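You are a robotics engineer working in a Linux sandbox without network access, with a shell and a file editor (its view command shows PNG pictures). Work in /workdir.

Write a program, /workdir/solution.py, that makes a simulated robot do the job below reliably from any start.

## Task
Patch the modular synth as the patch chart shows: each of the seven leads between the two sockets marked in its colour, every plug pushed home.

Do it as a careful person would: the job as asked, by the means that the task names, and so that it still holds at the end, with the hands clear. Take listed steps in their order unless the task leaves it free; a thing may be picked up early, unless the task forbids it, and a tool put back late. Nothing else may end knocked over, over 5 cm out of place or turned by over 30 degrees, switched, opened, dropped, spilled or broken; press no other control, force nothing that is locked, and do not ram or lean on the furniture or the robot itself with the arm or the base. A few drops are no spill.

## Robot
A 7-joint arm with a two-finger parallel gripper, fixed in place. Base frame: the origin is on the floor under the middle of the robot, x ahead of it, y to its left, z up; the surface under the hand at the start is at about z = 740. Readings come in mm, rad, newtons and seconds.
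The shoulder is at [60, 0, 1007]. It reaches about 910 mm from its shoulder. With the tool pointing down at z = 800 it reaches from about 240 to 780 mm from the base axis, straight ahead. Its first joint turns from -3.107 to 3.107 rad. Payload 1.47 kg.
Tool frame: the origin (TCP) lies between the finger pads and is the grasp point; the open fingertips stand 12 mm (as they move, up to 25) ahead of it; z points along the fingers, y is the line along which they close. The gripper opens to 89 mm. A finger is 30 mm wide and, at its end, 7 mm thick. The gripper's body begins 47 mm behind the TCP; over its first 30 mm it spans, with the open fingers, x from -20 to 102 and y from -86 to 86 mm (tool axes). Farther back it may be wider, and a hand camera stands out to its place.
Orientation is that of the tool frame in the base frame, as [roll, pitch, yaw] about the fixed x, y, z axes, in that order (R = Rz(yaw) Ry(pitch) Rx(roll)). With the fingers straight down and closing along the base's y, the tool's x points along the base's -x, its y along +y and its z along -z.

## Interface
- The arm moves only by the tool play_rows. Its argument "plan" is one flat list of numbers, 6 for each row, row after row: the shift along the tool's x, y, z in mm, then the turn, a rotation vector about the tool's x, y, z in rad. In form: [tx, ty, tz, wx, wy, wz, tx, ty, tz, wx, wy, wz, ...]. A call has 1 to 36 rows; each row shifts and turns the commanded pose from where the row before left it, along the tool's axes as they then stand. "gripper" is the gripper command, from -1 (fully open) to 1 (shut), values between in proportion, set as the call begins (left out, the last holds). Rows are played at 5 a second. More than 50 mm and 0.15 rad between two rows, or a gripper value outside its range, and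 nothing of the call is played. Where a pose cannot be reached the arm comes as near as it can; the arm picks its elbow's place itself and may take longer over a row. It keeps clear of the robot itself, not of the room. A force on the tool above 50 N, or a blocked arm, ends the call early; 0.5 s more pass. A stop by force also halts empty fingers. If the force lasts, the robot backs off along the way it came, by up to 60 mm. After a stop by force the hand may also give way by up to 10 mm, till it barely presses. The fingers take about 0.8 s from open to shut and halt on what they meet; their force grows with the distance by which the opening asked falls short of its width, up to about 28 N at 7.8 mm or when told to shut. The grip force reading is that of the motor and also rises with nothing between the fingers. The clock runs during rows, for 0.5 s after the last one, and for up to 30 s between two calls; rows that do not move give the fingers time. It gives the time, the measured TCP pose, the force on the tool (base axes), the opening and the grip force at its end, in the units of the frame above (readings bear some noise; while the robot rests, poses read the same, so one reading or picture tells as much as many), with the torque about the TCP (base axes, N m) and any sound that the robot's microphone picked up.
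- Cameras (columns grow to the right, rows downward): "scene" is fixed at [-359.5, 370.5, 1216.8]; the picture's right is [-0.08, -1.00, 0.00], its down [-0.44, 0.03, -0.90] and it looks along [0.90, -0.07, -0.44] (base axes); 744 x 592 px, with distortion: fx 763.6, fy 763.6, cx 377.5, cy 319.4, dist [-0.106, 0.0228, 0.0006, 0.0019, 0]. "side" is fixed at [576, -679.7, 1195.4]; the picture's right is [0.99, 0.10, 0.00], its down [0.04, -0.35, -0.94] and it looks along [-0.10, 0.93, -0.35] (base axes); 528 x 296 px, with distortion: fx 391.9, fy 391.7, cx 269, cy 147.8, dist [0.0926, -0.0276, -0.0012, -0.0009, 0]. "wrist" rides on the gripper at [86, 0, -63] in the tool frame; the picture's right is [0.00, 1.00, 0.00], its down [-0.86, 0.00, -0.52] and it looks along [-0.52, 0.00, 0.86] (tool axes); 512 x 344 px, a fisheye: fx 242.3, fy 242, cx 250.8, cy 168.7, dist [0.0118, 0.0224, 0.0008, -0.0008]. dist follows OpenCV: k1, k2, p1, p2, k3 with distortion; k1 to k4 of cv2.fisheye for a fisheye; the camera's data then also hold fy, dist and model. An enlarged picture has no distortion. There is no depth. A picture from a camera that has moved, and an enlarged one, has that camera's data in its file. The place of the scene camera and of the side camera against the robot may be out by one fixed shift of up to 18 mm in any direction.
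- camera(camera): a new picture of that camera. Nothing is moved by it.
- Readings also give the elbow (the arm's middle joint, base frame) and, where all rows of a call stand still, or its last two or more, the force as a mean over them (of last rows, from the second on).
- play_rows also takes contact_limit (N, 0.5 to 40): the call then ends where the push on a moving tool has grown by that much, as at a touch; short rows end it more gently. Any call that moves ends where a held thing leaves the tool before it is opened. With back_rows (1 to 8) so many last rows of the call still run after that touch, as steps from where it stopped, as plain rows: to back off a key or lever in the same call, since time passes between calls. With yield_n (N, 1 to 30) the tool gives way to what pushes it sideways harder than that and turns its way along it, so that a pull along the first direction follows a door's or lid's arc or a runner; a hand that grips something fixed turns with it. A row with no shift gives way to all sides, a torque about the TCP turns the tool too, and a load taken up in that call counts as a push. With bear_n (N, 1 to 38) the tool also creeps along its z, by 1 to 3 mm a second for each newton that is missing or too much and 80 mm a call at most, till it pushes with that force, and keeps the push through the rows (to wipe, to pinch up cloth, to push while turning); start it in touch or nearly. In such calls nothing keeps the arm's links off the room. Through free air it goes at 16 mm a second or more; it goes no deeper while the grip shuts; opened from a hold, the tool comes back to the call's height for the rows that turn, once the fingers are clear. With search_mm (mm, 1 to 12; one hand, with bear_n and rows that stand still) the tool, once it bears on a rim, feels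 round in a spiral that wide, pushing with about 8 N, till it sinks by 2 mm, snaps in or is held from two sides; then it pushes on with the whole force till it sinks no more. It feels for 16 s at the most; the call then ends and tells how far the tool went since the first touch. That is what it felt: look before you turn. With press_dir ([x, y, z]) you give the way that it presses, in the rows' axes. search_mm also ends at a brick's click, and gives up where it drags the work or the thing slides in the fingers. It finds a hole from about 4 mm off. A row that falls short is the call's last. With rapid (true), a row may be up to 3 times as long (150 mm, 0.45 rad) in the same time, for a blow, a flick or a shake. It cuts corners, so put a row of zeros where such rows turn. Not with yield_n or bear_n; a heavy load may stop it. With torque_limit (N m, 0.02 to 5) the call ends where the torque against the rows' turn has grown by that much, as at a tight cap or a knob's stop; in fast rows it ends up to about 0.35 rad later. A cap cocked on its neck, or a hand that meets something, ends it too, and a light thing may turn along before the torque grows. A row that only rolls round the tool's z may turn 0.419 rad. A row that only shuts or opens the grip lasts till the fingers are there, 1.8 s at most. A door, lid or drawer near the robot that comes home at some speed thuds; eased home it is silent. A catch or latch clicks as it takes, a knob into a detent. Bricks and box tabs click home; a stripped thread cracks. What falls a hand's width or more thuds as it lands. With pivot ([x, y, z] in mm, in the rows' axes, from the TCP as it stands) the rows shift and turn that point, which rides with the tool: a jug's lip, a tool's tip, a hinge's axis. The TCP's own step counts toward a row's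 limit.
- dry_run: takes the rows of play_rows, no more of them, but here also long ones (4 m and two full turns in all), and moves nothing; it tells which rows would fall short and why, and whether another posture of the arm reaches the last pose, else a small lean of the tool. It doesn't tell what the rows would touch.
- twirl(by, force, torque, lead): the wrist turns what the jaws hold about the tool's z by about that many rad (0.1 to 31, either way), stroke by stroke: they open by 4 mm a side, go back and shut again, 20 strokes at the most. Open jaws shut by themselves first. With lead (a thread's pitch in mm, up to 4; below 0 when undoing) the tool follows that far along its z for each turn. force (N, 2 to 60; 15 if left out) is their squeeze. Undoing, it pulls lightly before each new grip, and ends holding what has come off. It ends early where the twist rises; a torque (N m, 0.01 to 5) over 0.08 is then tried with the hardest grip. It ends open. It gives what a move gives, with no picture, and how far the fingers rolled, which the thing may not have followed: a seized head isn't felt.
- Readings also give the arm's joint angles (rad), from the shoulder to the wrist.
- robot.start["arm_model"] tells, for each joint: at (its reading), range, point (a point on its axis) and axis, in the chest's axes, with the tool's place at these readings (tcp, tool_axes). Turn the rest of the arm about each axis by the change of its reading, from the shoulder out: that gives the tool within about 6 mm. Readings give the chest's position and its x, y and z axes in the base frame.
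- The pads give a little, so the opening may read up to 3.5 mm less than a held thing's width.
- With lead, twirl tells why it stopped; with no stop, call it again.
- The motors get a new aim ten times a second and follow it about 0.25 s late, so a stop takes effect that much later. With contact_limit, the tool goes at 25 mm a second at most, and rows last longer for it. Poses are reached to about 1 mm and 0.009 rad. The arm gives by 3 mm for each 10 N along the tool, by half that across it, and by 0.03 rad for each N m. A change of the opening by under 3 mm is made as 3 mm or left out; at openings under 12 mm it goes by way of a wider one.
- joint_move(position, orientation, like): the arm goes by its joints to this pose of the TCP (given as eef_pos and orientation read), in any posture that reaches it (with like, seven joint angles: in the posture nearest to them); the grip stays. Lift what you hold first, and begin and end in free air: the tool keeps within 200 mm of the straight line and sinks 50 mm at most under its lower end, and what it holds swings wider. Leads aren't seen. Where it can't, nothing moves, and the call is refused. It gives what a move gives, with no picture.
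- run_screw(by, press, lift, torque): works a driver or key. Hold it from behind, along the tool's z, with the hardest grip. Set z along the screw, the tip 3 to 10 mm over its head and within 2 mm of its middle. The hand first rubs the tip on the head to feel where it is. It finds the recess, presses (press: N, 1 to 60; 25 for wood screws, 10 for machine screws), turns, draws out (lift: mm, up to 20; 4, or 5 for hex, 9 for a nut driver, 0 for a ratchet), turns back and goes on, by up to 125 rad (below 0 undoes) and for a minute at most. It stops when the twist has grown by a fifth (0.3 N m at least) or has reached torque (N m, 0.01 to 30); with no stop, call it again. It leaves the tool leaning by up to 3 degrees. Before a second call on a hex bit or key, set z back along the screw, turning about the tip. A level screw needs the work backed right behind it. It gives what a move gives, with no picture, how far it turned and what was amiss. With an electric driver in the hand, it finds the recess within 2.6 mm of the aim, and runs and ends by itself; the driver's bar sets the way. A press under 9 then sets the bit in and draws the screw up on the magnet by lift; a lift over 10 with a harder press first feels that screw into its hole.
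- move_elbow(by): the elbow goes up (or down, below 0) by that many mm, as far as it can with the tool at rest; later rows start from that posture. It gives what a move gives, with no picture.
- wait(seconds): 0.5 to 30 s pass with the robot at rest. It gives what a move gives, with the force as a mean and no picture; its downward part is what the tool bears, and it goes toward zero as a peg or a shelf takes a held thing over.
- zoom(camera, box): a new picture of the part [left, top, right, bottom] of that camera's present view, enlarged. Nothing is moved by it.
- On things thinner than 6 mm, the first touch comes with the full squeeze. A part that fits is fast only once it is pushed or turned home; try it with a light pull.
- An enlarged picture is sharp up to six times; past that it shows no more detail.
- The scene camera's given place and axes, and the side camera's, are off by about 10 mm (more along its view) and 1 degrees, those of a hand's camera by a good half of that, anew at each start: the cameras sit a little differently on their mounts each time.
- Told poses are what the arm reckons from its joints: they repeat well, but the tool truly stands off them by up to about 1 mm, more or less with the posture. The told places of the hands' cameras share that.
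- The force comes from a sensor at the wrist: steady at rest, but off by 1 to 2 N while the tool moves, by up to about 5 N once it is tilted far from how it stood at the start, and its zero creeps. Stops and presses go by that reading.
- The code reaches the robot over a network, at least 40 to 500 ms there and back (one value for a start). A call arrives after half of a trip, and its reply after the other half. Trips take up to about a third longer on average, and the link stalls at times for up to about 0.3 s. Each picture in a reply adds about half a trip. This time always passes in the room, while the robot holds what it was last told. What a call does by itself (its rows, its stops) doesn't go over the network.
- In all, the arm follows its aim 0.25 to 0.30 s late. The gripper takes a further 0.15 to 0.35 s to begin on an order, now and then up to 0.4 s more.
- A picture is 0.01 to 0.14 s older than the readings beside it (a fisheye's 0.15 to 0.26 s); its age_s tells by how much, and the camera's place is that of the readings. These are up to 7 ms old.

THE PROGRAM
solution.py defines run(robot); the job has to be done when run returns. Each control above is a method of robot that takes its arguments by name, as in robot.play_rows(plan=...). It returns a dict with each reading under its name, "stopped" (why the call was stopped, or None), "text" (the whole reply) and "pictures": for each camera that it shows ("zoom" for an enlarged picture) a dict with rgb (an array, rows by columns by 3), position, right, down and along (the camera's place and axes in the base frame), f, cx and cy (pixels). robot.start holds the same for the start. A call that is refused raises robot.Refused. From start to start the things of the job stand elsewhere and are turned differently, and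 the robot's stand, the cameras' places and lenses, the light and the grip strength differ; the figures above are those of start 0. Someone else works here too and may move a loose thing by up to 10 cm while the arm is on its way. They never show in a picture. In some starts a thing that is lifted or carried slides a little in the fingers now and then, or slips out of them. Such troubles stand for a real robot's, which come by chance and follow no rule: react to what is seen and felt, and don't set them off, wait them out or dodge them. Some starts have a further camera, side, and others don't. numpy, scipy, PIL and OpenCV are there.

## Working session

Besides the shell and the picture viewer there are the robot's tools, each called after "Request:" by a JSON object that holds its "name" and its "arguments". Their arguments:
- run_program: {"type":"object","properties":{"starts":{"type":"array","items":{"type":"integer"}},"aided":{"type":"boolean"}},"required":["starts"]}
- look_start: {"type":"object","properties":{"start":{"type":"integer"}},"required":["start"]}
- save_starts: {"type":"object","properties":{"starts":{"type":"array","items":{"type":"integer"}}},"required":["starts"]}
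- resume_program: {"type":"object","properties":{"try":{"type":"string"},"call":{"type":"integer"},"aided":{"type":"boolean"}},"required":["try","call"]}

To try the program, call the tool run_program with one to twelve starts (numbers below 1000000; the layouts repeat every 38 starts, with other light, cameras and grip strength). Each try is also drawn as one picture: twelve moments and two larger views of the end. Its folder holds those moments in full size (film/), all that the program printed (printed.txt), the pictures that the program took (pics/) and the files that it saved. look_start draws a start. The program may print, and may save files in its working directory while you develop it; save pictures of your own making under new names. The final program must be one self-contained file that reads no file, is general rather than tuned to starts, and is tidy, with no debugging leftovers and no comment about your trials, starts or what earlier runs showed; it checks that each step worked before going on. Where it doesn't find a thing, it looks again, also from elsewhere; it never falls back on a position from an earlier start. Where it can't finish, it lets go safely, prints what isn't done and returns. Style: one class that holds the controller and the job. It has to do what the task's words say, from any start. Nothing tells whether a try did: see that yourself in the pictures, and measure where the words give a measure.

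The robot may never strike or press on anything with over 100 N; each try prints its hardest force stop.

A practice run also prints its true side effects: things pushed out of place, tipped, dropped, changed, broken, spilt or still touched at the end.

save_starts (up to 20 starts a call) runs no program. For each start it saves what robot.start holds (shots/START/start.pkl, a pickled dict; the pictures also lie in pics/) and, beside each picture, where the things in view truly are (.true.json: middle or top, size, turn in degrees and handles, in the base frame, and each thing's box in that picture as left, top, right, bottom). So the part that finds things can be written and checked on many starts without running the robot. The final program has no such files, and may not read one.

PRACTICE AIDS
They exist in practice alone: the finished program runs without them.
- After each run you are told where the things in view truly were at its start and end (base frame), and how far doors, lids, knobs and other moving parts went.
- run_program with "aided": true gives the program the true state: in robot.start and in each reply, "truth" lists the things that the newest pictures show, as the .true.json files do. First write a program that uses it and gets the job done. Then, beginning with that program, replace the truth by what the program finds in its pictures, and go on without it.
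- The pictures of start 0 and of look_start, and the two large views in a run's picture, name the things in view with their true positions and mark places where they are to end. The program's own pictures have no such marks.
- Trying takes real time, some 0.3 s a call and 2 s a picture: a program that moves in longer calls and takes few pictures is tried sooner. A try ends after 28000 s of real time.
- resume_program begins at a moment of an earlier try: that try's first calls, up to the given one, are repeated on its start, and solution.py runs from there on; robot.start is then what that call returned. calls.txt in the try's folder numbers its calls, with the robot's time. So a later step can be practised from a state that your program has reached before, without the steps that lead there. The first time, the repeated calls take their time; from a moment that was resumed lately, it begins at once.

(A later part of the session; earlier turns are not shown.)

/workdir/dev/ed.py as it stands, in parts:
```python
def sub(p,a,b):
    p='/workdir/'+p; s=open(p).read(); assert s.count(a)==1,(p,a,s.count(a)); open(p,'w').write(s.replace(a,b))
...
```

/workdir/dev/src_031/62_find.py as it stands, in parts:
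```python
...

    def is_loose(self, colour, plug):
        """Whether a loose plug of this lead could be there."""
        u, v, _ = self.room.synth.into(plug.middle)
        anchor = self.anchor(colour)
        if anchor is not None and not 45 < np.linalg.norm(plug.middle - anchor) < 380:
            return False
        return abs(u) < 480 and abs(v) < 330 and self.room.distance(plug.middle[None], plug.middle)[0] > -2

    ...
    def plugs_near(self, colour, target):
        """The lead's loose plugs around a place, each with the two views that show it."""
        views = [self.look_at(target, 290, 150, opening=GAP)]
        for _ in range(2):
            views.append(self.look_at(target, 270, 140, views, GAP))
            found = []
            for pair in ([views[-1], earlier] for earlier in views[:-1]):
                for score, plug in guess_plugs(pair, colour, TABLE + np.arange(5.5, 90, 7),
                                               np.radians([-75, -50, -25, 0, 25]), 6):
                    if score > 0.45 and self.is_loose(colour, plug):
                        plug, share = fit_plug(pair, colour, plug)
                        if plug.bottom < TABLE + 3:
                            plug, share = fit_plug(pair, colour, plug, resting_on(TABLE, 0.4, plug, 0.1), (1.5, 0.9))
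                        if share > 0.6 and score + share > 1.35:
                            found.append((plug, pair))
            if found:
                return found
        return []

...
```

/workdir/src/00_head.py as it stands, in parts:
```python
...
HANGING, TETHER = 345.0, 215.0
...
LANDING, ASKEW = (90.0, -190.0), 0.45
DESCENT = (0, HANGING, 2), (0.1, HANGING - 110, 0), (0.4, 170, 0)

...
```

```bash
cd /workdir; cat src/64_take.py src/66_plug.py src/68_main.py
```

```text
    # ------------------------------------------------------------ taking a plug

    def awkwardness(self, poses, opening, near=None):
        """The strain of the easiest posture at each pose; infinite where there is no room."""
        cost = np.full(len(poses), np.inf)
        free = np.flatnonzero(self.room.clearance(poses, opening, near=near) > 1) if poses else []
        if len(free):
            postures, strain = self.chain.postures([poses[k] for k in free])
            cost[free] = np.where(self.spare(postures, opening, near) > 1, strain, np.inf)
        return cost

    def best_grips(self, found):
        """The plugs found, with the grips on them for which there is room, best first."""
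        options = []
        for plug, views in found:
            grips = grips_on(plug)
            poses = [grip.on(plug) for _, grip in grips]
            strains = np.maximum(self.awkwardness(poses, GAP, plug.behind(60)),
                                 self.awkwardness([grip.before(plug) for _, grip in grips], GAP, plug.behind(60)))
            for (cost, grip), pose, strain in zip(grips, poses, strains):
                if strain < 3:
                    cost += strain + 2 * underfoot(views, pose) + 0.3 * (not plug.on_table)
                    options.append((cost + self.doubt * self.random.random(), plug, grip))
        return [option[1:] for option in sorted(options, key=lambda option: option[0])]

    def nudge(self, goal, tolerance):
        """Correct the tool's pose until it is within a tolerance of a goal close by."""
        for _ in range(3):
            self.follow(glide(self.tool, goal), 2)
            if self.reply["stopped"]:
                raise Failed(self.reply["stopped"])
            if np.linalg.norm(self.tool.out(CORNER) - goal.out(CORNER)) < tolerance:
                return

    def feel(self, way, length, limit=3.0, step=1.0):
        """Go straight on in small steps; returns whether something was touched."""
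        count = int(np.ceil(length / step))
        return bool(self.play([np.r_[way @ self.tool.R * length / count, 0, 0, 0]] * count, contact_limit=limit))

    def shift(self, by, **options):
        return self.follow(glide(self.tool, self.tool.shifted(by)), **options)

    def close_on(self, colour, plug, grip):
        """Close the fingers on a plug, given in the tool frame."""
        self.play([np.zeros(6)] * 2, opening=0)
        self.held, self.grip = Plug(plug.p * [1, 0, 1], unit(plug.a * [1, 0, 1])), grip
        if not 8.5 < self.opening < 12:
            raise Failed(f"the fingers did not close on the {colour} plug's barrel")

    def draw_near(self, options):
        """Go to before the first of some plugs and grips that there is a way to, and return these."""
        for plug, grip in options[:8]:
            with suppress(NoWay):
                self.travel(grip.before(plug), GAP, near=plug.behind(60))
                return plug, grip
        raise NoWay("there is no way to the plug")

    def grasp(self, colour, plug, grip):
        """Take a last look at a plug, feel for what it lies on, and close the fingers on it."""
        self.play([np.zeros(6)])
        view = self.picture(plug.middle, 42)
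        seen, share = fit_plug([view], colour, plug, near_to(plug, view.frame.p, 1.0, 0.04), (5.0, 2.5, 1.2))
        if share < 0.45 or np.linalg.norm(seen.middle - plug.middle) > 7:
            raise Failed(f"the {colour} plug is not where it was")
        plug = seen if seen.on_table == plug.on_table else Plug(seen.p * [1, 1, 0] + plug.p * UP, plug.a)
        pose, down = grip.on(plug), -UP if plug.on_table else grip.down(plug)
        self.nudge(pose.shifted(-16 * down), 1.5)
        self.shift(pose.p - 6 * down - self.tool.p)
        touched = self.feel(down, 9 if plug.on_table else 6, step=1.2)
        if (pose.p - self.tool.p) @ down > 3.2:
            raise Failed(f"the fingers met something beside the {colour} plug")
        if touched:
            self.shift(-0.7 * down)
        self.close_on(colour, plug.into(pose), grip)

    def release(self):
        """Open the fingers and draw them back."""
        self.play([np.zeros(6)] * 3, opening=GAP)
        self.held = None
        self.follow(glide(self.tool, self.tool.shifted(UP * 16))
                    + glide(self.tool.shifted(UP * 16), self.tool.shifted(UP * 40 - 30 * self.tool.R[:, 2])))

    def holding_at(self, place, R):
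        return Frame(place - R @ self.held.middle, R)

    def lift(self):
        self.shift(UP * 30 - 25 * self.tool.R[:, 2])

    def hoist(self):
        """Lift the whole lead by the held plug, and take it around the synth to its front."""
        synth, edge, R = self.room.synth, self.room.edge, leaning(stance(self.tool.R)[2], 0)
        above = self.tool.out(self.held.middle) * [1, 1, 0]
        above = above + edge.R[:, 1] * max(0, 90 - edge.into(above)[1])
        above = above * np.clip(np.linalg.norm(above), 290, 620) / np.linalg.norm(above) + UP * (TABLE + HANGING)
        self.travel(self.holding_at(above, R), near=self.tool.p)
        u, v, w = synth.into(above)
        if v > -90 and abs(u) > 150:
            with suppress(NoWay):
                self.travel(self.holding_at(synth.out([np.sign(u) * max(abs(u), 250), -130, w]), R))

    def lay_out(self, landing, goal, R):
        """Let the other plug of a free lead come down at a landing, and draw the held one on toward a goal."""
        self.hoist()
        for share, height, pause in DESCENT:
            place = (landing + share * (goal - landing)) * [1, 1, 0] + UP * (TABLE + height)
            with suppress(NoWay):
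                self.travel(self.holding_at(place, R), tethered=share > 0)
            if pause:
                self.note(self.robot.wait(seconds=pause))

    def handy_spot(self, colour):
        """A way for the held plug to lie, not far off, in which it can be taken for plugging."""
        synth, anchor, now = self.room.synth, self.anchor(colour), self.held.out_of(self.tool)
        u, v, angle = (ticks.ravel() for ticks in np.meshgrid(
            np.arange(-340, 341, 20), np.arange(-240, 81, 20), np.radians(np.arange(0, 360, 20))))
        p, a = synth.out(np.column_stack([u, v, 0 * u + BARREL_RADIUS - PANEL_HEIGHT])), way_of(angle, 0 * u)

        def around(alongs, acrosses):
            along, across = (ticks.reshape(-1, 1, 1) for ticks in np.meshgrid(alongs, acrosses))
            return p - along * a + across * np.cross(UP, a)

        radii = np.hypot(p[:, 0], p[:, 1])
        costs = (12 * self.litter.at(around(np.arange(-10, 45, 6), np.arange(-21, 22, 6)), colour).mean(0)
                 + np.maximum(0, 45 - self.room.on_table(around([-10, 40], [0])).min(0)) / 8
                 + np.abs(radii - np.clip(radii, 330, 640)) / 30
                 + np.linalg.norm((p - now.p)[:, :2], axis=1) / 200 + self.doubt * self.random.random(len(p)))
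        if anchor is None:
            costs += 1 - a @ now.a + np.maximum(0, 10 - self.room.on_table(around([90, 150], [-40, 40])).min(0)) / 15
        else:
            cord = p - PLUG_BACK * a - anchor
            length = np.linalg.norm(cord, axis=1)
            costs += np.abs(length - TETHER + 20) / 40 + 9 * (length > TETHER) + 1 - (unit(cord) * a).sum(1)
        best = np.argsort(costs)[:200]
        spots = [Plug(p[k], a[k]) for k in best]
        costs = costs[best] + sum(np.minimum(6, self.awkwardness([grip.on(spot) for spot in spots], GAP + 12))
                                  for grip in (PLUGGING[0], replace(self.grip, roll=0.0)))
        return spots[costs.argmin()]

    def lay_down(self, colour):
        """Set the held plug down on a handy spot."""
        spot = self.handy_spot(colour)
        pose = replace(self.grip, roll=0.0).on(spot)
        if self.is_free(colour):
            self.travel(pose.shifted(UP * 45), near=self.tool.p, tethered=True)
        else:
            self.shift(UP * max(0, TABLE + 125 - self.tool.p[2]))
            self.travel(pose.shifted(UP * 90), tethered=True)
            self.travel(pose.shifted(UP * 25), tethered=True)
        self.hints[colour] = [spot.middle]
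        self.follow(glide(self.tool, pose.shifted(UP * 6)))
        self.feel(-UP, 9, step=1.5)

    def tug(self, colour, target):
        """Take a lead by its cord, near a plug that the fingers cannot get at, and draw it out before the synth."""
        synth, anchor, views = self.room.synth, self.anchor(colour), []
        for _ in range(3):
            views.append(self.look_at(target, 300, 170, views, GAP))
        options = []
        for point, way in zip(*cord_points(views, colour)):
            tips = point * [1, 1, 0] + UP * max(point[2] - 8, TABLE + 1)
            for camera, roll in product(bearing_of(way) + np.array([0, np.pi]), (0, -0.25, 0.25)):
                R = turn(heading(camera) * roll) @ leaning(camera, 0)
                pose = Frame(tips - R[:, 2] * CORNER[2], R)
                cost = np.linalg.norm(point - target) / 60 + 2 * abs(roll) + self.doubt * self.random.random()
                if anchor is None or np.linalg.norm(point - anchor) > 70:
                    options.append((cost, point, pose.shifted(UP * max(0, TABLE + 1 - lowest_corner(pose)))))
        costs = [cost for cost, _, _ in options] + self.awkwardness([pose for _, _, pose in options], GAP + 8, target)
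        if not np.isfinite(costs).any():
            raise Failed(f"the {colour} lead cannot be reached")
        _, point, pose = options[costs.argmin()]
        self.travel(pose.shifted(-70 * pose.R[:, 2]), GAP, near=point)
        self.nudge(pose.shifted(-12 * pose.R[:, 2]), 2.0)
        self.feel(pose.R[:, 2], 13, step=1.5)
        self.play([np.zeros(6)] * 2, opening=0)
        local = synth.into(point)
        if anchor is None:
            goal = [np.clip(local[0], -200, 200), -170]
            self.travel(self.tool.shifted(UP * 240), near=point)
            self.travel(self.tool.shifted(synth.out([*goal, 0]) - synth.out([*local[:2], 0])), tethered=True)
        else:
            root = synth.into(anchor)[:2]
            span = np.clip(np.linalg.norm(local[:2] - root), 150, 200)
            goal = root + span * unit(unit(local[:2] - root) + [0, -2.0])
            self.shift(UP * max(15, 45 - local[2]), contact_limit=4)
            self.shift(synth.out([*goal, 0]) - synth.out([*local[:2], 0]), contact_limit=4)
        if synth.into(self.tool.p)[1] < CASE_V[0] - 55:
            self.shift(UP * (TABLE + 18 - lowest_corner(self.tool)), contact_limit=4)
        self.hints[colour] = [self.tool.p * [1, 1, 0] + UP * TABLE]
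        self.release()

    def take(self, colour):
        """Get a plug of this lead into the grip for plugging."""
        for _ in range(4):
            found = self.locate(colour)
            options = self.best_grips(found)
            if not options:
                self.tug(colour, found[0][0].back if found else self.likely_place(colour))
                continue
            self.grasp(colour, *self.draw_near(options))
            if self.grip.for_plugging:
                return
            self.lift()
            self.lay_down(colour)
            self.release()
        raise Failed(f"the {colour} plug could not be taken")

    def check_held(self, spreads):
        """See how the held plug sits in the fingers now; returns whether it was seen."""
        guess = self.held.out_of(self.tool)
        plug, plain = fit_rims(self.picture(guess.behind(8), 22), guess, spreads)
        if plain > 0.5:
            self.held = plug.into(self.tool)
        return plain > 0.5

    # ------------------------------------------------------------ plugging in

    def stand_ups(self, held, place, camera, back):
        """Tracks that stand a level plug up, beginning so far before a socket's place; each with its cost."""
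        level = carrying(held, place - back * heading(camera) + UP * 85, camera)
        raised, *onward = [presenting(held, place - min(back, ahead) * heading(camera) + UP * height, camera)
                           for ahead, height in ((60, 48), (0, 22), (0, 4 - DETENT))]
        (first, last), costs = self.chain.postures([level, raised])
        traced, follows = self.chain.trace(first[None], [glide(level, raised, 24)])
        for track, works in ((self.chain.sweep(first, last, 0, 0), np.isfinite(costs[1])), (traced[0], follows[0])):
            rest, arrives = self.chain.trace(track[-1:], [onward])
            aside = np.cross(self.chain.forward(track)[0] - level.p, unit(raised.p - level.p))
            if np.isfinite(costs[0]) and works and arrives[0] and np.linalg.norm(aside, axis=1).max() < 20:
                tight = np.maximum(0, 3 - self.spare(np.vstack([track[::2], rest[0]]), NARROW).min())
                yield 0.3 * self.chain.strain(track)[0].max() + self.chain.strain(rest[0])[0].max() + tight, track

    def entry(self, held, socket, favoured):
        """The best way into a socket, turned about so far to the side: its cost, the hand's heading and its track."""
        place, ahead = self.room.synth.out(socket_place(socket)), bearing_of(self.room.synth.R[:, 1])
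        options = []
        for side in np.radians(np.arange(-50, 51, 10)):
            room = self.room.clearance([presenting(held, place - UP * (DETENT - 4), ahead + side)], NARROW)[0]
            cost = abs(side - favoured) + max(0, 6 - room) / 10 + self.doubt * self.random.random()
            options += [(cost + extra, ahead + side, back) for back, extra in ((120, 0), (70, 0.4), (20, 1.2)) if room > -2]
        best = 12, None, None
        for cost, camera, back in sorted(options):
            if cost < best[0] - 0.4:
                for strain, track in self.stand_ups(held, place, camera, back):
                    if cost + strain < best[0]:
                        best = cost + strain, camera, track
        return best

    def next_socket(self, colour, way):
        """The lead's next socket; its first plug goes where its cord then bends, this way, toward the other."""
        return min(set(self.patch[colour]) - set(self.room.plugs), key=lambda end: (way * end[1], -end[0]))

    def bring(self, colour):
        """Take the held plug to above its socket; returns the socket and the hand's heading there."""
        synth, anchor = self.room.synth, self.anchor(colour)
        way = 1 if self.litter.bends_left(colour, self.held.out_of(self.tool)) else -1
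        socket = self.next_socket(colour, way)
        self.lift()
        self.check_held((2.0, 1.0, 0.12))
        _, camera, track = self.entry(self.held, socket, -way * ASKEW if anchor is None else 0.0)
        if track is None:
            raise NoWay("there is no room for the hand at the socket")
        level, raised = self.chain.poses(track[[0, -1]])
        if anchor is None:
            landing = synth.out([socket_place(socket)[0] + LANDING[0] * way, LANDING[1], -PANEL_HEIGHT])
            landing += self.room.edge.R[:, 1] * max(0, 35 - self.room.edge.into(landing)[1])
            self.lay_out(landing, synth.out(socket_place(socket)), level.R)
            self.hints[colour] = [(3 * landing + synth.out(socket_place(socket))) / 4]
        else:
            self.shift(UP * max(0, TABLE + 130 - self.tool.p[2]) + 30 * unit(anchor - self.tool.p))
        self.travel(level, tethered=True, like=track[0])
        self.go_along(track, self.stops_along(track, self.opening, None, (-5, -np.inf)) or [len(track) - 1], raised)
        self.nudge(presenting(self.held, synth.out(socket_place(socket)) + UP * 22, camera), 3.0)
        return socket, camera

    def find_socket(self, socket):
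        """Where a socket is, as seen between the fingers or else by the bare sockets around it."""
        synth, bare = self.room.synth, set(SOCKETS) - set(self.room.plugs)
        place = synth.out(socket_place(socket))
        for radius, sockets in ((30, [socket]), (120, [other for other in bare if abs(other[1] - socket[1]) <= 3])):
            view = self.picture(place, radius)
            found = find_sockets(view, synth, 4, sockets, 3.5)
            if found:
                rays = view.rays(np.array(list(found.values())))
                seen = view.frame.p + rays * (place[2] - view.frame.p[2]) / rays[:, 2:]
                return place + np.median(seen - synth.out([socket_place(other) for other in found]), 0)
        raise Failed("no socket is seen")

    def depth_in(self, place):
        return place[2] - self.tool.out(self.held.tip)[2]

    def hover(self, tip, camera, tolerance):
        """Stand the held plug upright with its tip at a place close by."""
        pose = presenting(self.held, tip, camera)
        if not 0.9 < np.arccos(self.held.a[2]) < 1.5 or self.room.clearance([pose], self.opening)[0] < -3:
            raise Failed("the plug has turned in the fingers")
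        self.nudge(pose, tolerance)

    def set_in(self, colour, socket, camera):
        """Set the held plug into a socket down to the detent, pecking where the hole is likeliest."""
        self.check_held((1.5, 0.7, 0.08))
        self.hover(self.room.synth.out(socket_place(socket)) + UP * 11, camera, 2.0)
        place = self.find_socket(socket)
        self.check_held((1.0, 0.7, 0.08))
        along, across = np.meshgrid(np.arange(-5, 5.1, 0.25), np.arange(-3, 3.1, 0.25))
        holes = place + along[..., None] * heading(camera) + across[..., None] * heading(camera + np.pi / 2)
        belief = (1 + (along / 1.3) ** 2 + (across / 1.0) ** 2) ** -2
        for _ in range(10):
            best = np.unravel_index(cv2.GaussianBlur(belief, (0, 0), 2.5).argmax(), belief.shape)
            self.hover(holes[best] + UP * 2.5, camera, 0.4)
            self.feel(-UP, 8)
            self.feel(-UP, DETENT + 3 - self.depth_in(place), 8)
            self.check_held((0.7, 0.7, 0.05))
            if self.depth_in(place) > DETENT - 3:
                return place
            sight = unit(self.held.tip - self.eye.p)
            slide = np.clip(self.depth_in(place) - RIM_DEPTH, -4, 4) / (self.tool.R @ sight)[2]
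            self.held = Plug(self.held.p + slide * sight, self.held.a)
            missed = np.linalg.norm((holes - self.tool.out(self.held.tip))[..., :2], axis=-1)
            belief *= 1 - 0.9 * np.exp(-missed ** 4)
            self.shift(UP * 5)
        raise Failed(f"the {colour} plug did not find its socket")

    def push_home(self, socket, place, camera):
        """Take a standing plug behind its barrel and push until it is down; returns whether it is."""
        self.held = None
        for height in PIN_LENGTH - DETENT + np.array([0, 3, 6]):
            self.play([np.zeros(6)] * 3, opening=NARROW)
            self.nudge(pushing(place + UP * height, camera), 0.8)
            self.play([np.zeros(6)] * 2, opening=0)
            if self.opening < 9:
                break
        if self.opening < 2.5:
            self.forget(socket)
            raise Failed("the plug did not stay in its socket")
        rock = np.r_[heading(camera) @ self.tool.R, 0, 0, 0]
        self.heard = ""
        for force, rocks in ((14, 0), (22, 0), (30, 0), (38, 0), (38, 1)):
            rows = np.outer([1, 1, -1, -1, -1, -1, 1, 1] if rocks else [0] * 6, 1.3 * rock)
            self.play(rows, bear_n=force, yield_n=6, press_dir=(-UP @ self.tool.R).tolist())
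            down = self.tool.out(LEDGE)[2] < place[2] + BARREL_LENGTH + 2
            if down or "snap" in self.heard:
                break
        home = "snap" in self.heard or (down and 5 < self.opening < 8.5)
        self.shift(UP * 0.2 * max(0, self.force[2]))
        self.play([np.zeros(6)] * 3, opening=NARROW)
        return home

    def forget(self, socket):
        """Note that a socket is bare again."""
        self.room.plugs = tuple(other for other in self.room.plugs if other != socket)
        self.seated.discard(socket)

    def withdraw(self):
        """Draw the open fingers back from the synth and tip them down, so that no cord stays on the hand."""
        back = -unit(self.tool.R[:, 2] * [1, 1, 0])
        self.shift(UP * 12 + 40 * back)
        for length, lean in ((65, 0.7), (45, 0.5)):
            with suppress(NoWay):
                return self.travel(Frame(self.tool.p + length * back + UP * 30, leaning(bearing_of(-back), lean)),
                                   tethered=True)

    def plug_in(self, colour):
        """Put the next plug of a lead into its socket."""
        self.take(colour)
        socket, camera = self.bring(colour)
        place = self.set_in(colour, socket, camera)
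        self.room.plugs += (socket,)
        if self.push_home(socket, place, camera) or self.push_home(socket, place, camera):
            self.seated.add(socket)
        self.withdraw()

    # ------------------------------------------------------------ the whole job

    def prepare(self):
        self.find_synth()
        self.patch = self.read_patch()
        self.calibrate()
        front = self.look_at(self.room.synth.out([0, -170, -PANEL_HEIGHT]), 400, 290)
        self.room.edge = find_edge(front, self.room.synth)
        self.survey()

    def let_go(self, colour):
        """After a step has failed: put down what is held, and lift the open hand clear."""
        if self.held and self.opening > 8:
            with suppress(Failed):
                self.lay_down(colour)
        self.held = None
        self.hints[colour].insert(0, self.tool.out(CORNER) * [1, 1, 0] + UP * TABLE)
        self.release()

    def patch_lead(self, colour, failures):
        """Plug in what is loose of a lead, until so many steps have failed."""
        self.doubt = 0.0
        while failures and not set(self.patch[colour]) <= set(self.room.plugs):
            try:
                self.plug_in(colour)
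                self.doubt = 0.0
            except Failed as trouble:
                print(f"{colour} lead: {trouble}")
                self.let_go(colour)
                self.doubt += 0.5
                failures -= 1
```

```bash
cd /workdir; cat dev/rec.py dev/e6.py dev/mk.py dev/ed.py dev/ck.py dev/hi.sh dev/at.sh dev/montage.py
```

```text
import pickle, time, sys, os, traceback
np.set_printoptions(precision=2, suppress=True, linewidth=200)
LOG=open('log.txt','a',buffering=1)
def log(*a): print(*a,file=LOG)
class Rec:
    """dev proxy: logs calls"""
    def __init__(s, robot, n=0):
        s._r=robot; s.start=robot.start; s.Refused=robot.Refused; s.n=n; s.t0=time.time(); s.truth=robot.start.get('truth'); s.t=robot.start.get('t',0); s.maxf=0
    def __getattr__(s, name):
        f=getattr(s._r,name)
        def call(**k):
            s.n+=1
            try: r=f(**k)
            except s.Refused as e: log(f'   [{s.n}] {name} REFUSED',str(e)[:30],np.round(k.get('like',0),1)); s.n-=1; raise
            if r.get('truth') is not None and r.get('pictures'): s.truth=r['truth']
            o={a:(np.round(b,2).tolist() if isinstance(b,(list,float)) else b) for a,b in k.items() if a not in('plan','like','orientation','position','press_dir')}
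            if 'eef_pos' in r:
                s.t=r['t']
                log(f"   [{s.n} t={r['t']}] {name} {len(k.get('plan',[]))//6} {o or ''} p={r['eef_pos']} F={r['wrist_force']} w={r['gripper_width']} q={np.round(r['joint angles'],1).tolist()}", r.get('heard',''), (r['stopped'] or '')[:70], r.get('fell short',''))
            else:
                log(f"   [{s.n}] {name} {o}")
                if name=='zoom' and k['camera']=='wrist' and J[0] is not None and DISC:
                    j=J[0]; v=View.of(r['pictures']['zoom']); R=v.frame.R@j.eye.R.T; p=v.frame.p-R@j.eye.p
                    log('   disc base',p-j.tool.p,'cam',v.frame.p-j.tool.out(j.eye.p),'rot(mrad)',1000*turn_between(j.tool.R,R),'z',j.tool.R[:,2],'x',j.tool.R[:,0])
            return r
        return call
def fmt(x):
    if isinstance(x,Plug): return f'Plug({x.p},{x.a})'
    if isinstance(x,Grip): return f'Grip({np.degrees(x.angle):.0f},{x.side},{x.along:.0f},{np.degrees(x.roll):.0f})'
    if isinstance(x,View): return 'V'
    if isinstance(x,Frame): return f'F({x.p})'
    if isinstance(x,(list,tuple)): return '['+','.join(fmt(y) for y in x[:4])+']'
    if isinstance(x,dict): return str(list(x))
    if isinstance(x,np.ndarray) and x.ndim>1: return f'{x[0].round(1)}..{x[-1].round(1)}' if x.shape[1]==7 else 'M'
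    if isinstance(x,(float,np.floating)): return f'{x:.2f}'
    return str(x)
J=[None]; DISC=False
def checkpoint(tag):
    j=J[0]; d={k:v for k,v in j.__dict__.items() if k not in('robot','reply','random')}
    d['sightings']=[(replace(v,rgb=v.rgb[:,:,:0],likes=None),f) for v,f in d['sightings']]
    d['litter']={c:np.packbits(m) for c,m in j.litter.maps.items()}
    def plain(x):
        if hasattr(x,'__dataclass_fields__'): return ('@',type(x).__name__,{k:plain(v) for k,v in x.__dict__.items()})
        if isinstance(x,dict): return {k:plain(v) for k,v in x.items()}
        if isinstance(x,(list,tuple)): return type(x)(plain(y) for y in x)
        return x
    os.makedirs('ck',exist_ok=True); pickle.dump(plain(d),open(f'ck_{j.robot.n}.pkl','wb')); log(f'CK {j.robot.n} {tag}')
def restore(robot,tr,n):
    def back(x):
        if isinstance(x,tuple) and len(x)==3 and isinstance(x[0],str) and x[0]=='@': return globals()[x[1]](**{k:back(v) for k,v in x[2].items()})
        if isinstance(x,dict): return {k:back(v) for k,v in x.items()}
        if isinstance(x,(list,tuple)): return type(x)(back(y) for y in x)
        return x
    j=Patcher.__new__(Patcher); j.__dict__=back(pickle.load(open(f'/workdir/runs/{tr}/ck_{n}.pkl','rb')))
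    L=Litter()
    for c,m in j.litter.items(): L.maps[c]=np.unpackbits(m)[:L.maps[c].size].reshape(L.maps[c].shape).astype(bool)
    j.litter=L; j.robot=Rec(robot,n); j.reply=robot.start
    j.__dict__.setdefault('bias',np.zeros(3)); j.random=np.random.default_rng(1); j.__dict__.setdefault('doubt',0.0)
    J[0]=j; return j
SNAP=set()
def snap(tag,cams=('scene',)):
    j=J[0]
    for cam in cams:
        try:
            v=View.of(J[1]['pictures'][cam]); c=v.project(j.room.synth.out([0,-50,40])); s=v.focal[0]*270/np.linalg.norm(j.room.synth.p-v.frame.p)
            H,W=v.rgb.shape[:2]
            r=j.robot.zoom(camera=cam,box=[int(max(0,c[0]-s)),int(max(0,c[1]-.8*s)),int(min(W,c[0]+s)),int(min(H,c[1]+.8*s))])
            cv2.imwrite(f'd_{j.robot.n:04d}_{tag}.jpg',r['pictures']['zoom']['rgb'][...,::-1])
        except Exception as e: log('snap failed',e)
def trace(owner,names):
    for name in names:
        def wrap(f,name=name):
            def g(*a,**k):
                args=a[1:] if owner is Patcher else a
                if owner is Patcher: log(f'> {name}',*map(fmt,args))
                try: r=f(*a,**k)
                except Failed as e: log(f'! {name} Failed: {e}'); raise
                j=J[0]
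                if r is not None or name in('check_held',): log(f'< {name}',fmt(r),*(['held',fmt(j.held)] if name in('check_held',) else []))
                if name in SNAP: snap(name)
                return r
            return g
        if owner is Patcher: setattr(Patcher,name,wrap(getattr(Patcher,name)))
        else: globals()[name]=wrap(globals()[name])
trace(Patcher,'find_synth read_patch calibrate survey locate plugs_near grasp release hoist lay_down close_on handy_spot lay_out tug let_go draw_near take check_held bring find_socket withdraw set_in push_home plug_in entry sight_synth'.split())
trace(None,['fit_plug','fit_rims'])
def near(tag,point,r=70):
    j=J[0]; v=View.of(J[1]['pictures']['scene']); c=v.project(point); s=max(45,v.focal[0]*r/np.linalg.norm(point-v.frame.p))
    H,W=v.rgb.shape[:2]
    a=j.robot.zoom(camera='scene',box=[int(max(0,c[0]-s)),int(max(0,c[1]-.8*s)),int(min(W,c[0]+s)),int(min(H,c[1]+.8*s))])['pictures']['zoom']['rgb']
    cv2.imwrite(f'n_{j.robot.n:04d}_{tag}.jpg',a[...,::-1])
def here(robot,tr,ck,n,start):
    j=restore(robot,tr,ck); j.robot.n=n; J.append(pickle.load(open(f'/workdir/shots/{start}/start.pkl','rb')))
    j.note(j.robot.wait(seconds=0.5)); return j
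def run(robot):
    j=Patcher(Rec(robot)); J[0]=j; J.append(robot.start)
    SNAP.update('grasp withdraw tug let_go'.split())
    try:
        j.prepare(); checkpoint('prepared')
        for colour in lead_order(j.patch):
            j.patch_lead(colour,3); print(colour,[int(s in j.seated) for s in j.patch[colour]],round(j.robot.t),end='; '); checkpoint(colour)
            if not set(j.patch[colour])<=set(j.room.plugs): break
    except Exception as e: print(repr(e)); log(traceback.format_exc())
import sys,glob
src=''.join(open(f).read() for f in sorted(glob.glob('/workdir/src/*.py')))
for n in sys.argv[1:]: src+='\n\n'+open(f'/workdir/dev/{n}.py').read()
compile(src,'solution.py','exec'); open('/workdir/solution.py','w').write(src); print(len(src.splitlines()),'lines')
def sub(p,a,b):
    p='/workdir/'+p; s=open(p).read(); assert s.count(a)==1,(p,a,s.count(a)); open(p,'w').write(s.replace(a,b))
def between(p,a,b,new):
    p='/workdir/'+p; s=open(p).read(); i=s.index(a); k=s.index(b,i+1) if b else len(s); open(p,'w').write(s[:i]+new+s[k:])
import sys,json,re,numpy as np,cv2,glob,pickle,types,os
sys.path.insert(0,'/workdir/dev')
S=types.ModuleType('S'); sys.modules['S']=S
exec(''.join(open(f).read() for f in sorted(glob.glob('/workdir/src/*.py'))),S.__dict__)
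np.set_printoptions(precision=2,suppress=True,linewidth=200)
def job(tr,n):
    def back(x):
        if isinstance(x,tuple) and len(x)==3 and isinstance(x[0],str) and x[0]=='@': return getattr(S,x[1])(**{k:back(v) for k,v in x[2].items()})
        if isinstance(x,dict): return {k:back(v) for k,v in x.items()}
        if isinstance(x,(list,tuple)): return type(x)(back(y) for y in x)
        return x
    j=S.Patcher.__new__(S.Patcher); j.__dict__=back(pickle.load(open(f'/workdir/runs/{tr}/ck_{n}.pkl','rb')))
    L=S.Litter()
    for c,m in j.litter.items(): L.maps[c]=np.unpackbits(m)[:L.maps[c].size].reshape(L.maps[c].shape).astype(bool)
    j.litter=L; return j
def view(j,run,n):
    d=json.load(open(f'/workdir/runs/{run}/pics/{n:03d}_zoom.json')); d['rgb']=cv2.imread(f'/workdir/runs/{run}/pics/{n:03d}_zoom.png')[...,::-1].copy()
    v=S.mounted(S.View.of(d),j.mount); v.likes=S.likenesses(v,j.grey); return v
#!/bin/bash
# hi.sh RUN [from-pattern] [n]: high-level log
awk -v pat="${2:-CK .* prepared}" '$0~pat{f=1} f' /workdir/runs/$1/log.txt | awk '
/^   \[[0-9]+ t=/{match($0,/[0-9]+/); n=substr($0,RSTART,RLENGTH); if($0~/thud|click|force on the tool (rose|above|went)|blocked|left the/) print "  ",n,substr($0,length($0)-60); next}
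/REFUSED/{if(n!=last) print "   REF",n,substr($0,length($0)-38); last=n; next}
/^(! |CK |> (let_go|tug|lay_down|survey|set_in)|< (draw_near|plugs_near|push_home|handy_spot|fit_rims))/{print n,$0}' | sed -e 's/  */ /g; s/,\[V,V\]//g; s/Plug//g; s/\.\([0-9]\)[0-9]\([] ]\)/.\1\2/g; s/fit_rims.*,\([0-9.]*\)\]$/rims \1/' | cut -c1-150 | awk '/rims/{r=r" "$NF; next} {if(r){print "   rims"r; r=""} print}' | head -${3:-60}
#!/bin/bash
# at.sh RUN from to : log between call numbers
awk -v a=$2 -v b=$3 '/^   \[[0-9]+/{match($0,/[0-9]+/); n=substr($0,RSTART,RLENGTH)+0} n>=a && n<=b' /workdir/runs/$1/log.txt | grep -v -e "zoom {" -e "^ *File" -e '\^\^' -e '^< fit_' -e '^> check' -e '^< locate' -e '^> draw_near' | sed -e "s/play_rows/r/; s/joint_move 0/jm/; s/'contact_limit'/lim/; s/stopped in row \([0-9]*\).*/STOP\1/; s/  */ /g; s/'gripper'/g/; s/'bear_n'/bear/; s/, 'yield_n': [0-9]*//; s/, / /g; s/ t=[0-9.]*//" | { if [ -z "$Q" ]; then sed -e 's/ q=\[[^]]*\]//'; else cat; fi; } | cut -c1-150
import sys, cv2, numpy as np
def montage(ims, cols, scale=1.0):
    h=max(i.shape[0] for i in ims); w=max(i.shape[1] for i in ims)
    rows=(len(ims)+cols-1)//cols
    M=np.zeros((rows*h,cols*w,3),np.uint8)
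    for k,i in enumerate(ims):
        r,c=divmod(k,cols); M[r*h:r*h+i.shape[0],c*w:c*w+i.shape[1]]=i
    if scale!=1: M=cv2.resize(M,None,fx=scale,fy=scale,interpolation=cv2.INTER_AREA if scale<1 else cv2.INTER_CUBIC)
    return M
if __name__=='__main__':
    out,cols,scale=sys.argv[1],int(sys.argv[2]),float(sys.argv[3])
    ims=[]
    for f in sys.argv[4:]:
        i=cv2.imread(f); cv2.putText(i,f[-32:],(3,14),0,0.45,(0,255,255),1); ims.append(i)
    cv2.imwrite(out,montage(ims,cols,scale))
```

```bash
cd /workdir/dev && cat > /tmp/p1.py <<'EOF'
from ed import *
sub('src/00_head.py',"DESCENT = (0, HANGING, 2), (0.1, HANGING - 110, 0), (0.4, 170, 0)","DESCENT = (0, HANGING, 2), (0, 318, 1), (0.35, 285, 0), (0.6, 215, 0)")
sub('src/60_job.py' if 'def is_loose' in open('/workdir/src/60_job.py').read() else 'src/62_find.py',
"        if anchor is not None and not 45 < np.linalg.norm(plug.middle - anchor) < 380:",
"        if anchor is not None and not 14 < np.linalg.norm((plug.middle - anchor)[:2]) < 380:")
sub('src/62_find.py',"                        if share > 0.6 and score + share > 1.35:","                        if share > 0.6 and score + share > 1.35 and self.is_loose(colour, plug):")
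EOF
python3 /tmp/p1.py 2>&1 || PYTHONPATH=. python3 /tmp/p1.py; cd /workdir; grep -n "DESCENT =" src/00_head.py; grep -n "14 < np" src/*.py; python3 dev/mk.py rec e6
```

```text
Traceback (most recent call last):
  File "/tmp/p1.py", line 1, in <module>
    from ed import *
ModuleNotFoundError: No module named 'ed'
53:DESCENT = (0, HANGING, 2), (0, 318, 1), (0.35, 285, 0), (0.6, 215, 0)
src/62_find.py:25:        if anchor is not None and not 14 < np.linalg.norm((plug.middle - anchor)[:2]) < 380:
1917 lines
```

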